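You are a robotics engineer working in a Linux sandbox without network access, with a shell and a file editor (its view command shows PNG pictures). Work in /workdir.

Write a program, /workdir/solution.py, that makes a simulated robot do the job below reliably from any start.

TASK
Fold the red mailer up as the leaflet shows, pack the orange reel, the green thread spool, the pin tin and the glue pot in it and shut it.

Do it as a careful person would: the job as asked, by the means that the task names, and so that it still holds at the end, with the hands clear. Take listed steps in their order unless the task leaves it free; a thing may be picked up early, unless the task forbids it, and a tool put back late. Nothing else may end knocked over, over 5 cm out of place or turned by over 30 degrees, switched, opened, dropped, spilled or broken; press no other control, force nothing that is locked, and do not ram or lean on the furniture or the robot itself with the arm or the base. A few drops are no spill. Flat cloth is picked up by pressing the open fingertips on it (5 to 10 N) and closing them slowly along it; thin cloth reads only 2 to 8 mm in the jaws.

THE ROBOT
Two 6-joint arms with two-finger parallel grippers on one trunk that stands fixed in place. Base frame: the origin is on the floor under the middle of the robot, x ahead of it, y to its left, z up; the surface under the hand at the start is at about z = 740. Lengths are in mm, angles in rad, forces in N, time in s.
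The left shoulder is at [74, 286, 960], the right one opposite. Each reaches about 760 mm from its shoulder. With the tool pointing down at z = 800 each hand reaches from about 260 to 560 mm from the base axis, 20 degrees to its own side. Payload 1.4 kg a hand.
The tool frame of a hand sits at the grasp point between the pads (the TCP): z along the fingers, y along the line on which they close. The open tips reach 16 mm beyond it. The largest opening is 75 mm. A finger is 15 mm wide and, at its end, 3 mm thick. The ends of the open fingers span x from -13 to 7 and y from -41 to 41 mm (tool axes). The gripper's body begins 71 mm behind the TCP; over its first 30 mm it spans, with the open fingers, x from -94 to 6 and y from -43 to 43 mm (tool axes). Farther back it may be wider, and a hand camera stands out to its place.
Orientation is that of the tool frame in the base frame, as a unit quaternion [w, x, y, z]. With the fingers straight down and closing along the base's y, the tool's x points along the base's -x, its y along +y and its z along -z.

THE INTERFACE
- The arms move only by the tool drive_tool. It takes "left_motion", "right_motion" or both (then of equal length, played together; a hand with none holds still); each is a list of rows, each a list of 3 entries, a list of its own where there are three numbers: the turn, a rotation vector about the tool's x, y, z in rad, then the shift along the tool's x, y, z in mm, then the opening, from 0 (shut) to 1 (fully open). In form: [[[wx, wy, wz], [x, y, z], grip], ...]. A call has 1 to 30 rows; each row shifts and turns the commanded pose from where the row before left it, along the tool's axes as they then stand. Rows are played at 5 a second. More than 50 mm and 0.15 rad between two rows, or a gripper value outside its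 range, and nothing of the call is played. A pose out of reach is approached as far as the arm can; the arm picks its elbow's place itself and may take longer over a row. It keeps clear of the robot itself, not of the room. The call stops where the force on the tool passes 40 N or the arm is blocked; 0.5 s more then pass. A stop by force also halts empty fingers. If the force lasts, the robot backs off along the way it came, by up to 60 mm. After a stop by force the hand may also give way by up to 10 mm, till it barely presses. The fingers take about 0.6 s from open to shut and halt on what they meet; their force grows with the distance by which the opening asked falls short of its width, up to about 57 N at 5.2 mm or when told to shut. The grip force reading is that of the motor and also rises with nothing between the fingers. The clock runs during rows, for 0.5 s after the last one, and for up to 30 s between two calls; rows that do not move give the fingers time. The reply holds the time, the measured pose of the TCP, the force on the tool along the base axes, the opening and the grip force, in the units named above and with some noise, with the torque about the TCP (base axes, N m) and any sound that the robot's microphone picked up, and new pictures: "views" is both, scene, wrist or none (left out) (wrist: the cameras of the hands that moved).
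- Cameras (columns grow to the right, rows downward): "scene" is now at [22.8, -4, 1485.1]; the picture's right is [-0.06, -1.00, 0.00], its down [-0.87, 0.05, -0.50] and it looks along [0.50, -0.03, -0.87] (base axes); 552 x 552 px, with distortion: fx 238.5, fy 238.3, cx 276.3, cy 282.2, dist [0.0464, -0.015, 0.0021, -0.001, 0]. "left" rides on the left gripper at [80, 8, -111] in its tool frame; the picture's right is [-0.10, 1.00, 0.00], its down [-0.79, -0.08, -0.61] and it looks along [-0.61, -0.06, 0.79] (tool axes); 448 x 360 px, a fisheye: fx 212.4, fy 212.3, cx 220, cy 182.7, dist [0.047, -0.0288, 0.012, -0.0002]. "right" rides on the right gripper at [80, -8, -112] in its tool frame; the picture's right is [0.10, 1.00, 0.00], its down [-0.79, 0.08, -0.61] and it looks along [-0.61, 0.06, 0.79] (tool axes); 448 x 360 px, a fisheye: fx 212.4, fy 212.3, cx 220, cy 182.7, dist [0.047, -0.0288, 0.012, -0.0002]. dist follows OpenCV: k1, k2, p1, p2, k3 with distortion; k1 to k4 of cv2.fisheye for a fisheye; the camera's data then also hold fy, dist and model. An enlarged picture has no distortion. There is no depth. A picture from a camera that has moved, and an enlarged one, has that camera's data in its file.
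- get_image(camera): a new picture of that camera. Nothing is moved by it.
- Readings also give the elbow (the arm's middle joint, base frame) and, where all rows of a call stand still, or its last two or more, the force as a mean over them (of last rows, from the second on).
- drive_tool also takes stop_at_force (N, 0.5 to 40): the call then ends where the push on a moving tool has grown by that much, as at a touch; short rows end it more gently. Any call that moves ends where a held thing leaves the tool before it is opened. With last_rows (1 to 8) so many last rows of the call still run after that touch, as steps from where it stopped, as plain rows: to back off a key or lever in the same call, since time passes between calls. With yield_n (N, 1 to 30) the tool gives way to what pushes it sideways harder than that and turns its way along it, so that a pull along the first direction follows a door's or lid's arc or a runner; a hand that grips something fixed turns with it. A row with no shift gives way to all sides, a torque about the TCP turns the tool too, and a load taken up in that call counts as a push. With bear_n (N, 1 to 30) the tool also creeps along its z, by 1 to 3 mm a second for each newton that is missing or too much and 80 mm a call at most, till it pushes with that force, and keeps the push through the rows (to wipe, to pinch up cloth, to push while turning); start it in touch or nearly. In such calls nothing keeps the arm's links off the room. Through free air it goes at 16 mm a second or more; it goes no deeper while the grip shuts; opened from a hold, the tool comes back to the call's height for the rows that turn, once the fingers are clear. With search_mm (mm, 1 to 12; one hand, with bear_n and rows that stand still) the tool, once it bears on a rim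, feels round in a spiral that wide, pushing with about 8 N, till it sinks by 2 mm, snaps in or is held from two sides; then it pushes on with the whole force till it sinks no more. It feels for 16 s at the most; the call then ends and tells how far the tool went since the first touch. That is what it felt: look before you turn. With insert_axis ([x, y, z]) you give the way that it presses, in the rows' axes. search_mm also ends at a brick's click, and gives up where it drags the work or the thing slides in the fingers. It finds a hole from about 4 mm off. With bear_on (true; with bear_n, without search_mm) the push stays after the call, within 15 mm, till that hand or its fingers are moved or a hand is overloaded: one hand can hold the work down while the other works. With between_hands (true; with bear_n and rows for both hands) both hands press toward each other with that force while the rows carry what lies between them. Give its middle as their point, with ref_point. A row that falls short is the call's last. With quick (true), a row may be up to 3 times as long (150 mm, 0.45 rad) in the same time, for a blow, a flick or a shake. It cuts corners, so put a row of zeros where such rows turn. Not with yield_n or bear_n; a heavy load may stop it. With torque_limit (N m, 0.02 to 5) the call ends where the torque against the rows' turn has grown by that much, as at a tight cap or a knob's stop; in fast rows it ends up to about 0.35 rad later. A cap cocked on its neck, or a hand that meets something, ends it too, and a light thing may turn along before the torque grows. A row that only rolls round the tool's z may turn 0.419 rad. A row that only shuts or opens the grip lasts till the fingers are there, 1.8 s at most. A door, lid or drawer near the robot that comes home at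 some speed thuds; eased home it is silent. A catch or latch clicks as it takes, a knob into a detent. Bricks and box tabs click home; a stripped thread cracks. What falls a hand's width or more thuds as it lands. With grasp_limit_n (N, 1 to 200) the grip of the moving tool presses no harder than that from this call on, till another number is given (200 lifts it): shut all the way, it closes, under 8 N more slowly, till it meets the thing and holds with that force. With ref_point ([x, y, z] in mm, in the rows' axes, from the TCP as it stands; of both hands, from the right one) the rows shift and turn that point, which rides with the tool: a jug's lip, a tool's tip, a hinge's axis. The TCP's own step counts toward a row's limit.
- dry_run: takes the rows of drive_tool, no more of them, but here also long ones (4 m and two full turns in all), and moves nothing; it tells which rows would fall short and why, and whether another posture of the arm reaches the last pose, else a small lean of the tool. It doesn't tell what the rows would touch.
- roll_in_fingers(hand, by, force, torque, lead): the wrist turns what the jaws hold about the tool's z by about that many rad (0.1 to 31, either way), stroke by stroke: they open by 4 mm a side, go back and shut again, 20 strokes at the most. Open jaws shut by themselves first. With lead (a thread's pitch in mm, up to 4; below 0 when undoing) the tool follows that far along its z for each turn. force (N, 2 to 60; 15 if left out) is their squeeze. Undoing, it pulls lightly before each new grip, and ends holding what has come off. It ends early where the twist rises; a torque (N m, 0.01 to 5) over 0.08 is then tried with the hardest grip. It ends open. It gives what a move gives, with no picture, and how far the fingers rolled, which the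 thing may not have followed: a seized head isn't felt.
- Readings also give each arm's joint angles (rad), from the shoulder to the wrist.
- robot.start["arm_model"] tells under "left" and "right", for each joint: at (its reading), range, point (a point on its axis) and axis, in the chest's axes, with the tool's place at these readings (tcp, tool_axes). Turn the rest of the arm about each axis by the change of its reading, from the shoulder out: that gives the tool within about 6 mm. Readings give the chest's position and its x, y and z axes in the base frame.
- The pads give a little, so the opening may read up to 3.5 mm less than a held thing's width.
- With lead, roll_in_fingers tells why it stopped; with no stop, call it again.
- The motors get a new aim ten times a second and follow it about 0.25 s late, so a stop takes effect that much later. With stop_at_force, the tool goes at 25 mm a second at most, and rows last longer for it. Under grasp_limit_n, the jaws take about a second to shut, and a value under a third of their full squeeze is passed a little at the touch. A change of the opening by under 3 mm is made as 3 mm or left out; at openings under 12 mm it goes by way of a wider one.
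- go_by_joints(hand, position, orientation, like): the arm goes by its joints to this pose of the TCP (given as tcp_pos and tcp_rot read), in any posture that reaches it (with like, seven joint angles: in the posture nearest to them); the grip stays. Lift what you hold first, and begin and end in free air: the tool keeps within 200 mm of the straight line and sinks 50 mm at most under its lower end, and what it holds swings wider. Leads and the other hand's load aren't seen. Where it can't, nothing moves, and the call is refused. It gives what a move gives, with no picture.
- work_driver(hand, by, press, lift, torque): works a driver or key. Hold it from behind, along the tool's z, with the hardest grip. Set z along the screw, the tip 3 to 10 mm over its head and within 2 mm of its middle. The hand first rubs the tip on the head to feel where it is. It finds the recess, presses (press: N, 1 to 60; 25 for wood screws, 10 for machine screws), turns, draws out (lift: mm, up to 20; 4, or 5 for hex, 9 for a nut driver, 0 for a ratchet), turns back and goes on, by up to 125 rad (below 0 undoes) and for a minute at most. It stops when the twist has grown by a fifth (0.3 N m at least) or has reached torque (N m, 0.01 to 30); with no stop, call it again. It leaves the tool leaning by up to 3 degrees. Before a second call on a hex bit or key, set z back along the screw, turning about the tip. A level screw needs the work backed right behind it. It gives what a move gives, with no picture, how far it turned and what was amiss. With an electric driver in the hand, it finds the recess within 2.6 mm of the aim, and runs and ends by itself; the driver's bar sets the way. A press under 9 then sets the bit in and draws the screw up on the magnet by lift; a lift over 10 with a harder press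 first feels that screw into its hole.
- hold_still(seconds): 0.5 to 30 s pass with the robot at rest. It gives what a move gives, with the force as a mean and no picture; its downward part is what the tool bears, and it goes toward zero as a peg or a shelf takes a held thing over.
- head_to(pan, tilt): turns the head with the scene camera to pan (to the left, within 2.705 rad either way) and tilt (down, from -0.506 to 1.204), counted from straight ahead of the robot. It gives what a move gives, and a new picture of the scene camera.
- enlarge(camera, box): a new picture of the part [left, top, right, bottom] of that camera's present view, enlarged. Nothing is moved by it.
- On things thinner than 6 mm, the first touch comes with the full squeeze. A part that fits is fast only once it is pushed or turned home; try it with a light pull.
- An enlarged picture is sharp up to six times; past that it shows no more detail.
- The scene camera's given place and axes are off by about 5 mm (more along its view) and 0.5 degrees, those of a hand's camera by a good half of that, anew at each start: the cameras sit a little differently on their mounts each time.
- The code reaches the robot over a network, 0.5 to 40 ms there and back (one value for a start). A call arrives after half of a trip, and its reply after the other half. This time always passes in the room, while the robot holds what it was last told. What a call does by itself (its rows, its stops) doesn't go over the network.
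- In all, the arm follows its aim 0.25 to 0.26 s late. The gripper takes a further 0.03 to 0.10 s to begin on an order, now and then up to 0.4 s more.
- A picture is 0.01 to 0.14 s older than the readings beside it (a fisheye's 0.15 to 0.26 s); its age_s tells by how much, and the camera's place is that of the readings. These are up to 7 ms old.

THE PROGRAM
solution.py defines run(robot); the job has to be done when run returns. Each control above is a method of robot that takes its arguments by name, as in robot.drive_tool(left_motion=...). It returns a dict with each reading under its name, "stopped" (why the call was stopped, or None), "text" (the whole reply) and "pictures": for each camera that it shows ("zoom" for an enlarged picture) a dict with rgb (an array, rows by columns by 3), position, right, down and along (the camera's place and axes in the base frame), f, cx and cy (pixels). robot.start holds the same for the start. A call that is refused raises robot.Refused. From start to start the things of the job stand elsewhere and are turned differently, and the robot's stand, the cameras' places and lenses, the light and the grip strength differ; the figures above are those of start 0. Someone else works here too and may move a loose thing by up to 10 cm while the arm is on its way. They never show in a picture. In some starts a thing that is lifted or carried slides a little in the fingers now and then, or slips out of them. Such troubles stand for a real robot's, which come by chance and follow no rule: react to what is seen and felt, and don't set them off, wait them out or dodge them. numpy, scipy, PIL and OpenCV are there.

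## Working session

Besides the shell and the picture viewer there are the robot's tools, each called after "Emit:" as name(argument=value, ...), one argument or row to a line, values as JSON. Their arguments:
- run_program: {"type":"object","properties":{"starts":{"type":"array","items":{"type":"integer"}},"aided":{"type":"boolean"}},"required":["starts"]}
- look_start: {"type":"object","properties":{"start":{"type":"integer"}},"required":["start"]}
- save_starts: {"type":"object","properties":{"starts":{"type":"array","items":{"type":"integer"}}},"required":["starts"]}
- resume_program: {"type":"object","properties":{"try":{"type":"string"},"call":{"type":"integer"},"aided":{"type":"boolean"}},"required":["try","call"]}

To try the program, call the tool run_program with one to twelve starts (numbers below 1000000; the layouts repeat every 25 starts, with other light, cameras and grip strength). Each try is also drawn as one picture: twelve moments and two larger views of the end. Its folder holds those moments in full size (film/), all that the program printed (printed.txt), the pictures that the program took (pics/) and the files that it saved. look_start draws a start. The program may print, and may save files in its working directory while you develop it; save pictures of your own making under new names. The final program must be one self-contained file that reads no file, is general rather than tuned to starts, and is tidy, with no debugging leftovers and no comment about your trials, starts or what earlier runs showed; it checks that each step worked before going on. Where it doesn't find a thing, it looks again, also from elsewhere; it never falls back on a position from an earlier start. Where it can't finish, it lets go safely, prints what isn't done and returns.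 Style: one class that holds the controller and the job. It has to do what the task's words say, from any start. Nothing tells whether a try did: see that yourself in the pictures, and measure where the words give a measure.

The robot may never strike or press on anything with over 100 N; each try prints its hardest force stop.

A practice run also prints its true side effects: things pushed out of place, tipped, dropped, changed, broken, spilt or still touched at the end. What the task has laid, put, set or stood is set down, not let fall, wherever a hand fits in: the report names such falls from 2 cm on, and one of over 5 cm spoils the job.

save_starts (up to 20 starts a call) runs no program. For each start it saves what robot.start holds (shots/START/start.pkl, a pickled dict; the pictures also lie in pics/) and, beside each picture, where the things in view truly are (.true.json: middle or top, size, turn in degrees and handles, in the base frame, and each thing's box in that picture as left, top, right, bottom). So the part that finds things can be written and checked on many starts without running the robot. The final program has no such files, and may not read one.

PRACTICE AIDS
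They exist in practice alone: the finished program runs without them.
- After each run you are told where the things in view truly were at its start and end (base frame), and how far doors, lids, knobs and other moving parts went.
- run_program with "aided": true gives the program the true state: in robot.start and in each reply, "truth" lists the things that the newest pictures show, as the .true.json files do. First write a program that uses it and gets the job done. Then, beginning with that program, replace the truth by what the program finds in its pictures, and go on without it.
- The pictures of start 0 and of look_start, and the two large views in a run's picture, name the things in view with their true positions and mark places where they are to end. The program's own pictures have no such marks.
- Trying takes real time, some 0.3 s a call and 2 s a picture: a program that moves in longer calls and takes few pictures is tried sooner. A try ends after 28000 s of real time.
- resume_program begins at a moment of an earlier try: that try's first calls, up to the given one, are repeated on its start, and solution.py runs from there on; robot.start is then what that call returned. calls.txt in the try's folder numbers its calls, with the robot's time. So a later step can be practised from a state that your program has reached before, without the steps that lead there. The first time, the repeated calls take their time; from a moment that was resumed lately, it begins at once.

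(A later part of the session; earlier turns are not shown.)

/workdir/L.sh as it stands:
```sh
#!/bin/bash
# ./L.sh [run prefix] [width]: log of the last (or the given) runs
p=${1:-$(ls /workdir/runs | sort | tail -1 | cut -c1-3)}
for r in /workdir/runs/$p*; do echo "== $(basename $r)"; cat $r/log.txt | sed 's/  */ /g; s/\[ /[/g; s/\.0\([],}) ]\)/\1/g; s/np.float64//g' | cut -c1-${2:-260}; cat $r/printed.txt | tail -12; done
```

Emit:
resume_program(
  try="042_start24",
  call=160,
  aided=true,
)

```text
start 24: the program ran to its end; ended at 565 s after 131 calls; force stops 0; side effects: none; picture: runs/043_start24/film.png
truly, at the start (base frame, mm): red mailer middle [441.0, -41.0, 741.0], turned -75.0 degrees; orange reel middle [335.0, 239.0, 748.0], turned -17.0 degrees; red mailer inside top [445.0, -40.0, 743.0], turned -75.0 degrees; green thread spool middle [521.0, 208.0, 753.0], turned -32.0 degrees; pin tin middle [342.0, -353.0, 748.0], turned -68.0 degrees; glue pot middle [505.0, -315.0, 753.0], turned -179.0 degrees; red mailer left inner wall middle [391.0, 140.0, 741.0], turned to 0.0 degrees (shut 90.0, open 0.0); leaflet middle [750.0, 379.0, 873.0], turned -99.0 degrees; red mailer right front ear middle [390.0, -174.0, 741.0], turned to -0.0 degrees (shut 90.0, open 0.0); red mailer left wall top middle [400.0, 109.0, 741.0], turned to 0.0 degrees (shut 90.0, open 0.0); red mailer right inner wall middle [491.0, -223.0, 741.0], turned to 0.0 degrees (shut 90.0, open 0.0)
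truly, at the end (base frame, mm): red mailer middle [410.0, 5.0, 741.0], turned -89.0 degrees; orange reel middle [335.0, 239.0, 748.0], turned -17.0 degrees; red mailer inside top [414.0, 5.0, 743.0], turned -89.0 degrees; green thread spool middle [516.0, 205.0, 753.0], turned -45.0 degrees; pin tin middle [342.0, -353.0, 748.0], turned -68.0 degrees; glue pot middle [503.0, -289.0, 753.0], turned -179.0 degrees; red mailer left inner wall middle [407.0, 193.0, 742.0], turned to -0.1 degrees (shut 90.0, open 0.0); red mailer left wall top middle [408.0, 161.0, 742.0], turned to 0.1 degrees (shut 90.0, open 0.0); red mailer right wall top middle [411.0, -126.0, 791.0], turned to 34.6 degrees (shut 90.0, open 0.0)
truly, parts that move: red mailer left inner wall turns from 90 (shut) to 0 (open) degrees: 0 at the start, -0.1 to 0 on the way, -0.1 at the end; red mailer right front ear turns from 90 (shut) to 0 (open) degrees: -0 at the start, -42.8 to 152.5 on the way, 81.4 at the end; red mailer left wall top turns from 90 (shut) to 0 (open) degrees: 0 at the start, 0 to 0.1 on the way, 0.1 at the end; red mailer right inner wall turns from 90 (shut) to 0 (open) degrees: 0 at the start, -0.1 to 119.4 on the way, 70.2 at the end; red mailer tuck flap turns from 90 (shut) to 0 (open) degrees: 0 at the start, 0 to 58.2 on the way, 28.8 at the end; red mailer right lid wing turns from 90 (shut) to 0 (open) degrees: 0.4 at the start, 0.1 to 0.5 on the way, 0.1 at the end; red mailer back wall turns from 90 (shut) to 0 (open) degrees: -0 at the start, -0 to 161.8 on the way, 81.6 at the end; red mailer lid turns from 90 (shut) to 0 (open) degrees: -0 at the start, -11.5 to 13.3 on the way, -0.1 at the end
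```

```bash
cd /workdir && ./L.sh "" 200 | grep -v -e hold -e survey -e "ear "
```

```text
== 043_start24
#180 | true [408, 4] -90 t0 rbe=152 frw=88 bw=80 rfre=-21 lefre=-20 lebe=-36
#195 | true [408, 4] -90 t0 rfre=152 frw=83 bw=80 rbe=75 lefre=-20 lebe=-36
#221 | true [408, 4] -90 t0 lebe=155 bw=80 frw=83 rfre=81 rbe=62 lefre=-20
#236 | true [408, 4] -90 t0 lefre=155 bw=80 frw=84 rfre=81 lebe=80 rbe=62
#242 == checkpoint ears
#254 pry 15 55.1| true [409, 4] -90 t0 riw=8 rwt=8 frw=84 bw=78 rbe=62 r [212.2 0.8 16.5] e [-1.6 0.8 2.9] F [12.2 -0.6 -2.3] w 25.0
#255 pry 36 54.7| true [409, 4] -90 t0 riw=18 rwt=15 frw=84 bw=78 rbe=62 r [203.5 1.2 33.8] e [-4.8 1.2 5.3] F [8.9 -1.4 -0.3] w 24.6
#257 | true [409, 4] -90 t0 riw=5 frw=84 bw=78 rbe=62
#260 up r [89.7 -1.8 106. ] e [-0. 3.2 2. ] F [2.6 0.5 5.2] w 65.6
#261 | true [410, 5] -89 t0 riw=14 rwt=12 row=84 rfre=88 frw=83 bw=77 rbe=88
#262 follow [-4. 0.1 1.9] lead [0. 0. 0.] | true [410, 5] -89 t0 rwt=14 riw=17 row=90 rfre=90 frw=83 rbe=90 bw=77
#263 follow [-2. -0.6 0.1] lead [2. -0.1 -0.9] | true [410, 5] -89 t0 rwt=22 riw=23 row=91 rfre=96 rbe=93 frw=83 bw=77
#264 follow [0.5 0.2 -0.1] lead [3. 0.2 -1. ] | true [410, 5] -89 t0 rwt=38 riw=23 row=91 rfre=96 rbe=94 frw=83 bw=77
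#265 follow [2.6 -0.2 -3.1] lead [2.7 0.1 -0.9] | true [410, 4] -89 t0 rwt=59 row=91 rfre=97 riw=23 rbe=97 frw=83 bw=77
#266 follow [3.3 0.2 -2.7] lead [1.5 0.2 0.6] | true [410, 4] -89 t0 row=91 rwt=66 rfre=96 riw=35 rbe=99 frw=83 bw=78
#266 over r [51.7 -4.8 58.8] e [1.9 -0. -3.4] F [3.6 -2.8 6.5] w 65.8
#267 | true [410, 4] -89 t0 row=91 rwt=66 rfre=96 riw=35 rbe=99 frw=83 bw=78
#267 == checkpoint over
#268 pinch 1.2 | true [410, 4] -89 t0 row=90 riw=55 rwt=65 rfre=90 rbe=96 frw=83 bw=78 r [95. -3.1 17.1] e [0. 1.9 0.1] F [2.9 -1.3 -3. ] w 54.6
#269 pinch 0.9 | true [410, 4] -89 t0 riw=70 row=89 rfre=89 rwt=64 rbe=92 frw=83 bw=79 r [95.5 -2.7 17.5] e [0.5 2.3 0.5] F [0.6 -1.5 -4.2] w 46.1
#270 pinch 1.2 | true [410, 4] -89 t0 riw=91 row=88 rfre=89 rwt=59 rbe=89 frw=83 bw=79 r [95.1 -2. 19. ] e [0.1 3. 2. ] F [4. -5.6 3. ] w 32.6
#271 pinch 4.1 | true [410, 4] -89 t0 riw=106 row=89 rfre=89 rwt=57 rbe=89 frw=83 bw=80 r [93.7 -1. 20.1] e [-1.3 4. 3.1] F [4.3 -5.4 4.4] w 22.6
#272 !! stopped in row 3 (right hand): the held thing left the tool; the commanded pose is now the measured one
#274 pinch 1.6 | true [410, 4] -89 t0 riw=116 row=90 rfre=90 rwt=56 rbe=90 frw=83 bw=81 r [93.8 -2.3 19.9] e [-1.2 2.7 2.9] F [0.1 0.7 3.3] w 15.2
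#275 pinch 2.4 | true [410, 4] -89 t0 row=90 riw=119 rfre=90 rwt=58 rbe=90 frw=83 bw=81 r [93.8 -2.8 18.5] e [-1.2 2.2 1.5] F [-2.8 -0.8 4.5] w 11.7
#276 drag 3.7 | true [410, 4] -89 t0 row=90 riw=119 rfre=90 rwt=59 rbe=90 frw=83 bw=81 r [95.1 -4.7 6.3] e [0.1 0.3 -3.7] F [-1.9 0.9 6.9] w 11.8
#277 open 0.8 | true [410, 4] -89 t0 row=90 riw=116 rfre=90 rwt=56 rbe=90 frw=83 bw=82 r [94.2 -6.1 9.5] e [-0.8 -1.1 -2.5] F [0.5 -0.3 -4.2] w 16.2
#278 open 1 | true [410, 4] -89 t0 row=90 riw=111 rfre=89 rwt=55 rbe=89 frw=83 bw=82 r [94.1 -5.4 11.5] e [-0.9 -0.4 -0.5] F [1.1 0.1 -0.7] w 22.2
#279 open 0.3 | true [410, 4] -89 t0 riw=106 row=89 rfre=89 rwt=52 rbe=89 frw=83 bw=82 r [94.9 -4. 13.5] e [-0.1 1. 1.5] F [5.1 -5.1 2.3] w 30.4
#280 opened r [95. -5.5 15. ] e [-7. -0.5 -2. ] F [-5.7 4.3 -0.5] w 30.4
#281 | true [410, 4] -89 t0 riw=106 row=89 rfre=89 rwt=50 rbe=89 frw=83 bw=82
#281 == checkpoint caught
#291 | true [410, 5] -89 t0 rwt=35
#291 == checkpoint side1
```

```bash
cd /workdir; ls; wc -l src/*; cat mk.sh L.sh; ls runs | tail -5
```

```text
L.sh
dev
dry.py
ex
geo.py
mk.sh
mont.py
off.py
pics
runs
shots
solution.py
src
start0
t.py
t2.py
   39 src/00_head.py
   37 src/05_box.py
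  124 src/10_geom.py
  171 src/20_vis.py
  186 src/30_ctrl.py
  163 src/40_see.py
   92 src/50_blank.py
  212 src/60_fold.py
 1024 total
#!/bin/bash
# ./mk.sh [experiment.py [checkpoint.pkl]]: builds solution.py from src/
cd /workdir
if [ -n "$1" ]; then cat $(ls src/*.py | grep -v 99_) "$1" > solution.py; else cat src/*.py > solution.py; fi
if [ -n "$2" ]; then python3 -c "
import base64,zlib,pickle,sys
b=open('$2','rb').read(); open('solution.py','a').write('\nSTATE=%r\n'%base64.b64encode(zlib.compress(b))); print('resume at call',pickle.loads(b)['calls'])"; fi
python3 -c "import ast;ast.parse(open('/workdir/solution.py').read())"
#!/bin/bash
# ./L.sh [run prefix] [width]: log of the last (or the given) runs
p=${1:-$(ls /workdir/runs | sort | tail -1 | cut -c1-3)}
for r in /workdir/runs/$p*; do echo "== $(basename $r)"; cat $r/log.txt | sed 's/  */ /g; s/\[ /[/g; s/\.0\([],}) ]\)/\1/g; s/np.float64//g' | cut -c1-${2:-260}; cat $r/printed.txt | tail -12; done
039_start24
040_start24
041_start24
042_start24
043_start24
```

```bash
cd /workdir; cat src/00_head.py src/05_box.py src/10_geom.py
```

```text
"""Fold the red mailer, pack the four things in it and shut it.

Lengths are in mm, forces in N and angles in degrees, but for joint angles (rad).
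The box frame lies on the table under the middle of the mailer's floor: y points to the lid, z up.
"""
import re
from itertools import takewhile
from types import SimpleNamespace

import cv2
import numpy as np
from scipy.optimize import least_squares
from scipy.spatial.transform import Rotation
import pickle, json  #DBG
np.set_printoptions(precision=1, suppress=True, linewidth=200)  #DBG

TABLE = 740.0
HANDS = ('left', 'right')
SIDE = {'left': 1, 'right': -1}
OTHER = {'left': 'right', 'right': 'left'}
TIP = 16.0
OPEN = 75.0

# The arm: joint ranges, and how its soft joints differ from their commands and their readings.
JOINT_MIN = np.array([-2.583, -1.536, 0.035, -1.536, 0.035, -2.059])
JOINT_MAX = np.array([3.019, 2.059, 3.054, 1.536, 3.107, 2.059])
STIFFNESS = np.array([80.0, 80.0, 80.0, 10.0, 10.0, 10.0])
FRICTION = np.array([4.5, 5.0, 16.0, 21.0, 17.5, 13.5]) / 1000
LOAD_FRICTION = np.array([0.0, 2.3, 0.0, 0.0, 0.0, 0.0]) / 1000
DROOP = np.array([0.0, 3.0, 4.0, -1.0, 0.0, 0.0]) / 1000
BACKLASH = np.radians([0.16, 0.1, 0.05, 0.2, 0.2, 0.23])
FLEX = np.radians([0.0, 0.04, 0.07, 0.05, 0.0, 0.0])
# How far off each calibrated figure may be: joint zeros, the arm's seat (shift, turn), the camera's mount (shift, turn).
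ARM_SPREAD = np.r_[np.radians([0.6, 0.8, 0.6, 3, 2.5, 2.5]), [3] * 3, [0.006] * 3, [4] * 3, [0.005] * 3]
NEUTRAL = np.array([0.0, 0.6, 1.5, 1.04, 1.57, 0.0])
CAMERA = np.array([80.0, 0.0, -111.0])
TRUNK_CORNER = np.array([185.0, 0.0, 875.0])
APEX = np.array([5.0, 39.4, TIP])

CARD = 3.0


def mirrored(half):
    return half + [(-x, y) for x, y in half[::-1] if x]


def blank_panels():
    """The panels of the flat blank, each with its parent, the foot of its hinge and its outline."""
    flap = [(76.5, 225.2), (76.5, 260), (74.1, 269), (67.5, 275.6), (58.5, 278)]
    panels = {'floor': (None, None, mirrored([(93.3, -56.5), (93.3, 56.5)])),
              'front': ('floor', (0, -56.5), mirrored([(0, -104), (7.8, -107), (11, -115), (90, -115), (90, -56.5)])),
              'back': ('floor', (0, 56.5), mirrored([(90, 56.5), (90, 115.8)])),
              'lid': ('back', (0, 115.8), mirrored([(82, 115.8), (82, 225.2)])),
              'flap': ('lid', (0, 225.2), mirrored(flap))}
    ear = [(90, 59), (140, 59), (142.5, 62.5), (142.5, 97), (118, 111.5), (90, 113)]
    wing = [(82, 116), (100, 124), (116, 140), (126, 156), (132, 167), (132, 201), (82, 219)]
    for side in (1, -1):
        for name, parent, hinge, outline in (
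                ('front ear', 'front', 89.9, [(x, -y) for x, y in ear[::-1]]),
                ('back ear', 'back', 89.9, ear),
                ('wing', 'lid', 82, wing),
                ('outer', 'floor', 93.3, [(93.3, -57.7), (152.2, -57.7), (152.2, 57.7), (93.3, 57.7)]),
                ('top', ('outer', side), 152.2, [(152.2, -54), (159, -54), (159, 54), (152.2, 54)]),
                ('inner', ('top', side), 159, [(159, -53.7), (217, -51), (217, 51), (159, 53.7)])):
            panels[name, side] = parent, (side * hinge, 0), [(side * x, y) for x, y in outline[::side]]
    return {name: (parent, hinge, np.array(outline, float)) for name, (parent, hinge, outline) in panels.items()}


PANELS = blank_panels()
FLAT = {name: 0.0 for name in PANELS if name != 'floor'}
EARS = [(ear, side) for ear in ('front ear', 'back ear') for side in (1, -1)]

# Places (x, y toward the hand's side, height) and leans (heading toward that side, tilt) to calibrate from.
VIEWPOINTS = [(360, 200, 150, 0, 0), (400, 240, 90, -90, 18), (330, 150, 100, -40, 30), (440, 130, 90, 0, 22),
              (300, 70, 110, -90, 5), (390, 110, 80, -90, 38), (290, 240, 90, 20, 12), (380, 60, 130, -50, 15)]


def turn(vector):
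    """Rotation matrix of a rotation vector (rad)."""
    return cv2.Rodrigues(np.asarray(vector, float))[0]


def spin(degrees):
    return turn([0, 0, np.radians(degrees)])


def between(first, second):
    """Rotation vector that takes one frame to another, in the first one's axes."""
    return Rotation.from_matrix(first.T @ second).as_rotvec()


def wrap(degrees):
    return (degrees + 180) % 360 - 180


def pointing(heading, tilt, roll=0.0):
    """Tool frame whose fingers point down, lean by tilt toward heading and are rolled about themselves."""
    return spin(heading) @ turn([0, -np.radians(tilt), 0]) @ np.diag([-1.0, 1.0, -1.0]) @ spin(roll)


def chain(hand, q):
    """TCP, tool frame, and a point and the axis of each joint."""
    side = SIDE[hand]
    frame = turn([0, 0, -side * q[0]])
    across = frame[:, 1]
    points = [np.array([60.0, 300.0 * side, 960.0])]
    points.append(points[0] + 20 * frame[:, 0])
    for pitch, link in ((q[1], [0, 0, 264]), (q[2] - np.pi / 2, [245, 0, 60]), (q[3], [74, 0, 0])):
        frame = frame @ turn([0, pitch, 0])
        points.append(points[-1] + frame @ link)
    points.append(points[-1])
    swing = side * frame[:, 2]
    frame = frame @ turn([0, 0, side * (q[4] - np.pi / 2)]) @ turn([-side * q[5], 0, 0])
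    tool = np.column_stack([-frame[:, 2], frame[:, 1], frame[:, 0]])
    axes = np.array([[0, 0, -side], across, across, across, swing, -side * tool[:, 2]])
    return points[-1] + tool @ [44, 0, 166.3], tool, np.array(points), axes


def joints_for(hand, tcp, tool):
    """Joint angles for a tool pose, and by how much (rad) they keep within their ranges."""
    side = SIDE[hand]
    wrist = tcp - tool @ [44, 0, 166.3] - [60, 300 * side, 960]
    azimuth = np.arctan2(wrist[1], wrist[0])
    local = turn([0, 0, -azimuth]) @ tool
    pitch = np.arctan2(-local[2, 2], local[0, 2])
    swing = np.arcsin(np.clip(local[1, 2], -1, 1))
    across = (turn([0, pitch, 0]) @ turn([0, 0, swing])).T @ local[:, 1]
    out = np.hypot(wrist[0], wrist[1]) - 20 - 74 * np.cos(pitch)
    up = wrist[2] + 74 * np.sin(pitch)
    upper, fore, span = 264.0, np.hypot(245, 60), np.hypot(out, up)
    cosine = (span ** 2 - upper ** 2 - fore ** 2) / (2 * upper * fore)
    bend = np.arccos(np.clip(cosine, -1, 1))
    shoulder = np.arctan2(out, up) - np.arctan2(fore * np.sin(bend), upper + fore * np.cos(bend))
    elbow = bend + np.arctan2(60, 245)
    q = np.array([-side * azimuth, shoulder, elbow, pitch - shoulder - elbow + np.pi / 2,
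                  np.pi / 2 + side * swing, -side * np.arctan2(across[2], across[1])])
    off_trunk = (tcp + tool @ CAMERA - TRUNK_CORNER)[[0, 2]].max()
    margin = min((q - JOINT_MIN).min(), (JOINT_MAX - q).min(), 2 * (0.95 - cosine), off_trunk / 200)
    return np.clip(q, JOINT_MIN + 0.01, JOINT_MAX - 0.01), margin


def torques(hand, q, push=np.zeros(3)):
    """Joint torques (N m) of the arm's own weight, and of a push of the fingertips."""
    tcp, tool, points, axes = chain(hand, q)
    masses = (((points[1] + points[2]) / 2, 1.4, 2), ((points[2] + points[3]) / 2, 1.0, 3),
              (points[4], 0.85, 4), (tcp + tool @ [-44, 0, -90], 0.7, 6))
    weight = np.zeros(6)
    for centre, mass, carriers in masses:
        weight[:carriers] += (np.cross(centre - points, [0, 0, -9.81 * mass]) * axes).sum(1)[:carriers]
    return weight / 1000, (np.cross(tcp + TIP * tool[:, 2] - points, push) * axes).sum(1) / 1000


def arm_model(hand, figures):
    """How an arm truly differs from its readings. The readings are about right at the neutral posture."""
    seat, shoulder = turn(figures[9:12]), np.array([60.0, 300.0 * SIDE[hand], 960.0])
    neutral = seat @ (chain(hand, NEUTRAL + figures[:6] + FLEX * torques(hand, NEUTRAL)[0])[0] - shoulder)
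    return SimpleNamespace(zero=figures[:6], seat=seat, mount_shift=figures[12:15], mount_turn=turn(figures[15:]),
                           shift=chain(hand, NEUTRAL)[0] + figures[6:9] - neutral - seat @ shoulder)


def true_pose(hand, model, q, way, weight):
    """TCP and tool frame for read joint angles, after the joints last moved the given way."""
    tcp, tool = chain(hand, q + model.zero + FLEX * weight - BACKLASH * way)[:2]
    return model.seat @ tcp + model.shift, model.seat @ tool


def on_hand(view, pose, model):
    """A hand camera's view, with the camera where it truly sits in the tool frame."""
    tcp, tool = pose
    return placed(view, tool.T @ (view.place - tcp) + model.mount_shift, model.mount_turn @ tool.T @ view.axes)


def stop(point, tool, opening=OPEN, push=(0, 0, 0), finger=0):
    """A waypoint: the place of the tips' middle (finger 0) or of the inner edge of one tip (+1, -1)."""
    return SimpleNamespace(point=np.asarray(point, float), tool=tool, opening=float(opening),
                           push=np.asarray(push, float), finger=finger)


def tcp_of(goal):
    return goal.point - goal.tool @ [0, goal.finger * goal.opening / 2, TIP]


def blend(first, second, share):
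    start = tcp_of(first) + first.tool @ [0, second.finger * first.opening / 2, TIP]
    return stop(start + share * (second.point - start), first.tool @ turn(share * between(first.tool, second.tool)),
                first.opening + share * (second.opening - first.opening),
                first.push + share * (second.push - first.push), second.finger)


def panel_frames(pose, folds):
    """For each panel, the turn and shift that take it from the flat blank to its place in the base frame."""
    frames = {'floor': (spin(pose[2]), np.array([pose[0], pose[1], TABLE]))}
    for name, (parent, hinge, _) in PANELS.items():
        if parent:
            fold = turn(np.radians(folds[name]) * np.sign([hinge[1], -hinge[0], 0]))
            axes, origin = frames[parent]
            pivot = np.array([*hinge, CARD / 2])
            frames[name] = axes @ fold, origin + axes @ (pivot - fold @ pivot)
    return frames
```

```bash
cd /workdir; cat src/60_fold.py
```

```text
    # ---------------------------------------------------------------- folding

    def beside(self, hand, out, up, tilt, opening=0.0, finger=0, inward=0.0, lift=0.0, ahead=0.0, roll=90, veer=0,
               forward=0.0, lean=0):
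        """A waypoint in line with the box's edges: out toward the hand's own side, and ahead, of the box's middle.

        The hand leans inward, turned forward by veer. With roll 90 its fingers are one behind the other,
        the outer one being finger 1; with roll 0 they are side by side.
        """
        side, axes = SIDE[hand], spin((self.pose[2] + 45) % 90 - 45)
        return stop(self.at([0, 0, 0]) + axes @ [ahead, side * out, up],
                    axes @ pointing(side * (veer - 90), tilt, -side * roll) @ turn([0, -np.radians(lean), 0]), opening,
                    axes @ [forward, -side * inward, lift], side * finger)

    def on_arc(self, hand, hinge, angle, radius, tilt, squeeze=0.0, drive=0.0, **options):
        """A waypoint on an arc round a hinge (out, up), pushing toward the hinge (squeeze) and along the arc (drive)."""
        cos, sin = np.cos(np.radians(angle)), np.sin(np.radians(angle))
        return self.beside(hand, hinge[0] + radius * cos, hinge[1] + radius * sin, tilt,
                           inward=squeeze * cos + drive * sin, lift=drive * cos - squeeze * sin, **options)

    def polar(self, hand, hinge, finger=0):
        """Angle and radius of a fingertip about a hinge (out, up)."""
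        side, axes = SIDE[hand], spin((self.pose[2] + 45) % 90 - 45)
        _, out, up = axes.T @ (self.fingertip(hand, side * finger) - self.at([0, 0, 0])) * [1, side, 1] - [0, *hinge]
        return np.degrees(np.arctan2(up, out)), np.hypot(out, up)

    def pry(self, hand, hinge, length, need, squeeze=15.0, ahead=0.0, until=42):
        """Crease a flat panel up by the friction of a fingertip on its edge; need is the force that this takes."""
        def goal(angle, squeeze, drive, radius=length - 2):
            return self.on_arc(hand, (hinge, 2), angle, radius, 15, squeeze, drive, opening=24, finger=1, ahead=ahead)

        self.land(60, **{hand: goal(-2, 0, -1.5, length + 7)})
        self.move(1.2, rest=0, **{hand: goal(-2, 4, -1.5)})
        self.move(3, rest=0, **{hand: goal(-2, squeeze, -2)})
        self.move(3, **{hand: [goal(2, squeeze, need / 2), goal(12, squeeze, need)]})
        for _ in range(6):
            angle, radius = self.polar(hand, (hinge, 2), 1)
            self.where(hand, f'pry {angle:.0f} {radius:.1f}' + self.told())  #DBG
            if angle > until or radius < length - 9:
                break
            self.move(4, **{hand: goal(angle + 13, squeeze * np.interp(angle, [10, 40], [0.93, 0.67]), need + 1.2)})
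        self.move(5, **{hand: [goal(angle, 0, need), goal(angle, 0, 0, length + 8), goal(20, 0, 0, length + 22)]})

    def crush(self, hand, hinge, until, tilt, ahead=0.0):
        """Press a panel that leans inward further down, harder and harder, till it is folded that far."""
        for press in (7, 9, 11, 13, 15, 18):
            goal = self.on_arc(hand, hinge, until + 4, 48, tilt, ahead=ahead)
            self.move(4, **{hand: self.altered(goal, push=(0, 0, -press))})
            self.where(hand, f'crush {self.polar(hand, hinge)[0] % 360:.0f}' + self.told())  #DBG
            if self.polar(hand, hinge)[0] % 360 > until - 4:
                break

    def hold(self, hand, out, tilt, ahead=0.0, brace=3.0):
        """Hold the card down under shut fingers."""
        self.land(**{hand: self.beside(hand, out, CARD, tilt, lift=-25, ahead=ahead)})
        self.move(4, rest=0, **{hand: self.beside(hand, out, CARD, tilt, lift=-25, ahead=ahead, inward=brace)})

    def lift_flap(self):
        """Crease the tuck flap up a little, so that a finger gets under the lid."""
        self.hold('left', -165, 40, brace=6)
        self.pry('right', 225.2, 52.8, 3.2)
        self.rise(*HANDS)
        self.stand_back()
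        self.folds['flap'] = 25
        self.survey({'flap': 40})

    def raise_walls(self):
        """Fold the front and the back wall well past upright, so that they stay up."""
        def front(angle, radius, tilt=35, drive=0.0):
            return self.on_arc('left', (56.5, 2), angle, radius, tilt, 0, drive, ahead=-25)

        def back(angle, radius, tilt, drive=0.0):
            return self.on_arc('right', (56.5, 2), angle, radius, tilt, 0, drive)

        self.hold('right', 30, 45, -25)
        self.pry('left', 56.5, 58.5, 4.5, ahead=-25)
        self.move(8, rest=0, left=[front(8, 76), front(6, 50)])
        self.move(5, left=[front(25, 47, 35, 4), front(50, 47, 40, 4), front(75, 47, 50, 4), front(100, 47, 58, 4),
                           front(120, 48, 62, 4), front(140, 49, 62, 7)])
        self.move(4, left=self.altered(front(152, 46, 62), push=(0, 0, -9)))
        self.where('left', 'pressed'); self.peek()  #DBG
        self.rise('right')
        self.crush('left', (56.5, 2), 169, 54, -25)
        self.move(4, left=self.altered(front(156, 46, 62), push=(0, 0, -8)))
        self.where('left', 'alone'); self.peek()  #DBG
        flap = np.radians(self.folds['flap'])
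        depth = 163 + 52.8 * (np.cos(flap) - 0.55 * np.sin(flap))
        self.land(right=back(0.5, 232, 54))
        for way in ([back(0.5, depth, 54), back(7, depth - 10, 64, 1), back(20, 172, 68, 1.3)],
                    [back(35, 155, 68, 1.3), back(50, 145, 68, 1.3), back(70, 120, 62, 1.5), back(85, 80, 55, 2)],
                    [back(98, 52, 50, 3), back(115, 48, 42, 4)], [back(134, 47, 32, 5)]):
            self.move(6, right=way)
        self.move(6, right=self.altered(back(138, 46, 28), push=(0, 0, -6)))
        self.move(10, left=[front(135, 49, 62, 1), front(105, 48, 62), front(70, 48, 62), front(20, 130, 55)])
        self.peek()  #DBG
        self.crush('right', (56.5, 2), 169, 28)
        self.move(8, rest=0, right=[back(130, 50, 38, 1), back(100, 52, 48), back(70, 56, 50), back(50, 130, 45)])
        self.rise('left')
        self.stand_back()
        self.folds.update({'front': 88, 'back': 88, **{ear: -18 for ear in EARS}})
        self.survey({'back': 30, 'front': 20, **{ear: 20 for ear in EARS}})

    def carry(self, target):
        """Take the box by its front wall and slide it to a pose, in as many grips as the wrist needs."""
        def grip(pose, roll):
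            return stop(spin(pose[2]) @ [0, -56.5, 30] + [*pose[:2], TABLE], pointing(pose[2], 0, roll), 0)

        for _ in range(4):
            wanted = np.r_[target[:2] - self.pose[:2], wrap(target[2] - self.pose[2])]
            if np.abs(wanted / [10, 12, 4]).max() < 1:
                return True
            poses = np.linspace(self.pose, self.pose + wanted, 10)
            ways = [list(takewhile(lambda goal: self.posture('left', goal)[1] > 0.1,
                                   (grip(pose, roll) for pose in poses))) for roll in (0, 180)]
            way = max(ways, key=len)
            self.swing(rest=0, left=self.altered(way[0], (-30, 170, 60), opening=40))
            self.move(15, left=[self.altered(way[0], (0, 0, 50), opening=40), self.altered(way[0], opening=40)])
            self.move(10, rest=2, left=way[0])
            self.where('left', 'gripped'); self.peek()  #DBG
            self.pose = poses[len(way) - 1]
            self.move(10, left=[self.altered(goal, (0, 0, 1)) for goal in way])
            self.move(10, left=self.altered(way[-1], opening=30))
            self.move(15, rest=0, left=[self.altered(way[-1], (0, 0, 50), opening=30),
                                        self.altered(way[-1], (-30, 170, 60), opening=30)])
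            self.stand_back('left')
            self.survey({'back': 10})
        return False

    def aside(self, hand, goal):
        """A waypoint level with a goal, but out at the hand's own side of the box."""
        return self.altered(goal, (0, 230 * SIDE[hand] + self.pose[1] - goal.point[1], 0))

    def pin_floor(self, hand, out, veer=90, brace=0.0):
        """Hold the box down by its floor, reaching in over the front wall."""
        goal = self.beside(hand, out, CARD, 35, lift=-22, roll=0, veer=veer, ahead=10)
        self.swing(rest=0, **{hand: self.aside(hand, self.drawn_back(goal, 80))})
        self.move(rest=0, **{hand: self.drawn_back(goal, 80)})
        self.move(12, rest=0, **{hand: self.altered(goal, (0, 0, 10))})
        self.move(4, **{hand: [self.altered(goal), goal]})
        self.move(4, **{hand: self.beside(hand, out, CARD, 35, lift=-22, roll=0, veer=veer, ahead=10, inward=brace)})
        self.where(hand, 'hold')  #DBG
        self.survey()

    def withdraw(self, hand):
        """Take a hand out of the box and stand back with both."""
        self.rise(hand, by=80)
        self.move(rest=0, **{hand: self.aside(hand, self.arms[hand].goal)})
        self.stand_back()

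    def turn_ears(self, hand):
        """Sweep both ears on this hand's side inward, well past square, while the other hand holds the floor."""
        def goal(end, angle, radius, drive=0.0, up=18.0):
            cos, sin = np.cos(np.radians(angle)), np.sin(np.radians(angle))
            return self.beside(hand, 90 + radius * cos, up, 57, inward=drive * sin, forward=-end * drive * cos,
                               ahead=end * (56.5 - radius * sin), veer=np.clip(angle, 0, 42 if end > 0 else 10))

        other = OTHER[hand]
        self.pin_floor(other, 30)
        for end, name in ((1, 'back ear'), (-1, 'front ear')):
            self.swing(rest=0, **{hand: goal(end, -20, 130, up=70)})
            self.move(15, rest=0, **{hand: [goal(end, -45, 90), goal(end, -75, 52)]})
            self.follow(hand, [goal(end, angle, 36, np.clip(angle / 20 + 1, 0, 1.5))
                               for angle in (-45, -22, 0, 22, 44, 66, 88, 108, 126, 138, 144 + 2 * end)])
            self.where(hand, 'ear'); self.peek()  #DBG
            self.folds[name, -SIDE[hand]] = 82
            self.move(10, rest=0, **{hand: [goal(end, 115, 40), goal(end, 80, 40), goal(end, 40, 45),
                                            goal(end, 10, 130, up=70)]})
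        self.withdraw(other)
        self.survey()

    def roll_side(self, hand):
        """Raise the side on this hand's side, and roll its inner wall over the ears till its tabs click."""
        def goal(out, up, tilt, opening, finger):
            return self.beside(hand, out, up, tilt, opening, finger, lean=28, ahead=-5)

        def arc(height, angle, radius, opening=0, drive=1.0):
            return self.on_arc(hand, (93.3, height), angle, radius, 45, 0, drive, opening=opening, finger=-1, lean=28,
                               ahead=-5)

        self.pin_floor(OTHER[hand], 46, 78, 3)
        self.pry(hand, 159, 58, 2.5, 10, until=25)
        self.peek()  #DBG
        self.move(10, rest=0, **{hand: [arc(2, 10, 150, drive=0), arc(2, 2, 140, drive=0)]})
        self.move(6, **{hand: [arc(2, 3, 112, drive=0), arc(2, 18, 104), arc(2, 38, 102), arc(2, 58, 102),
                               arc(2, 78, 102, 30), arc(2, 92, 102, 66)]})
        self.where(hand, 'up'); self.peek()  #DBG
        self.follow(hand, [arc(60, angle, radius, 66, 3) for angle, radius in
                           ((108, 41), (125, 42), (143, 43), (161, 44), (178, 45))])
        self.where(hand, 'over'); self.peek()  #DBG
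        self.checkpoint('over')  #DBG
        self.seat_side(hand)

    def seat_side(self, hand):
        def goal(out, up, tilt, opening, finger, lift=0):
            return self.beside(hand, out, up, tilt, opening, finger, lean=28, ahead=-5, lift=lift)

        for tilt, opening in ((32, 56), (22, 46), (14, 34), (8, 24), (5, 17), (5, 13)):
            self.move(4, rest=2, **{hand: goal(95, 17, tilt, opening, 1)})
            self.where(hand, f'pinch {self.reply[hand + "_gripper_force"]} ' + self.told())  #DBG
        self.move(3, rest=2, **{hand: goal(95, 10, 5, 13, 1, -8)})
        self.where(hand, f'drag {self.reply[hand + "_gripper_force"]} ' + self.told())  #DBG
        for opening in (17, 22, 30):
            self.move(4, rest=2, **{hand: goal(95, 12, 5, opening, 1)})
            self.where(hand, f'open {self.reply[hand + "_gripper_force"]} ' + self.told())  #DBG
        self.move(4, **{hand: goal(102, 17, 5, 30, 1)})
        self.where(hand, 'opened'); self.peek()  #DBG
        self.checkpoint('caught')  #DBG
        self.rise(hand, by=70)
        self.move(rest=0, **{hand: self.aside(hand, self.arms[hand].goal)})
        self.withdraw(OTHER[hand])
        self.peek()  #DBG
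```

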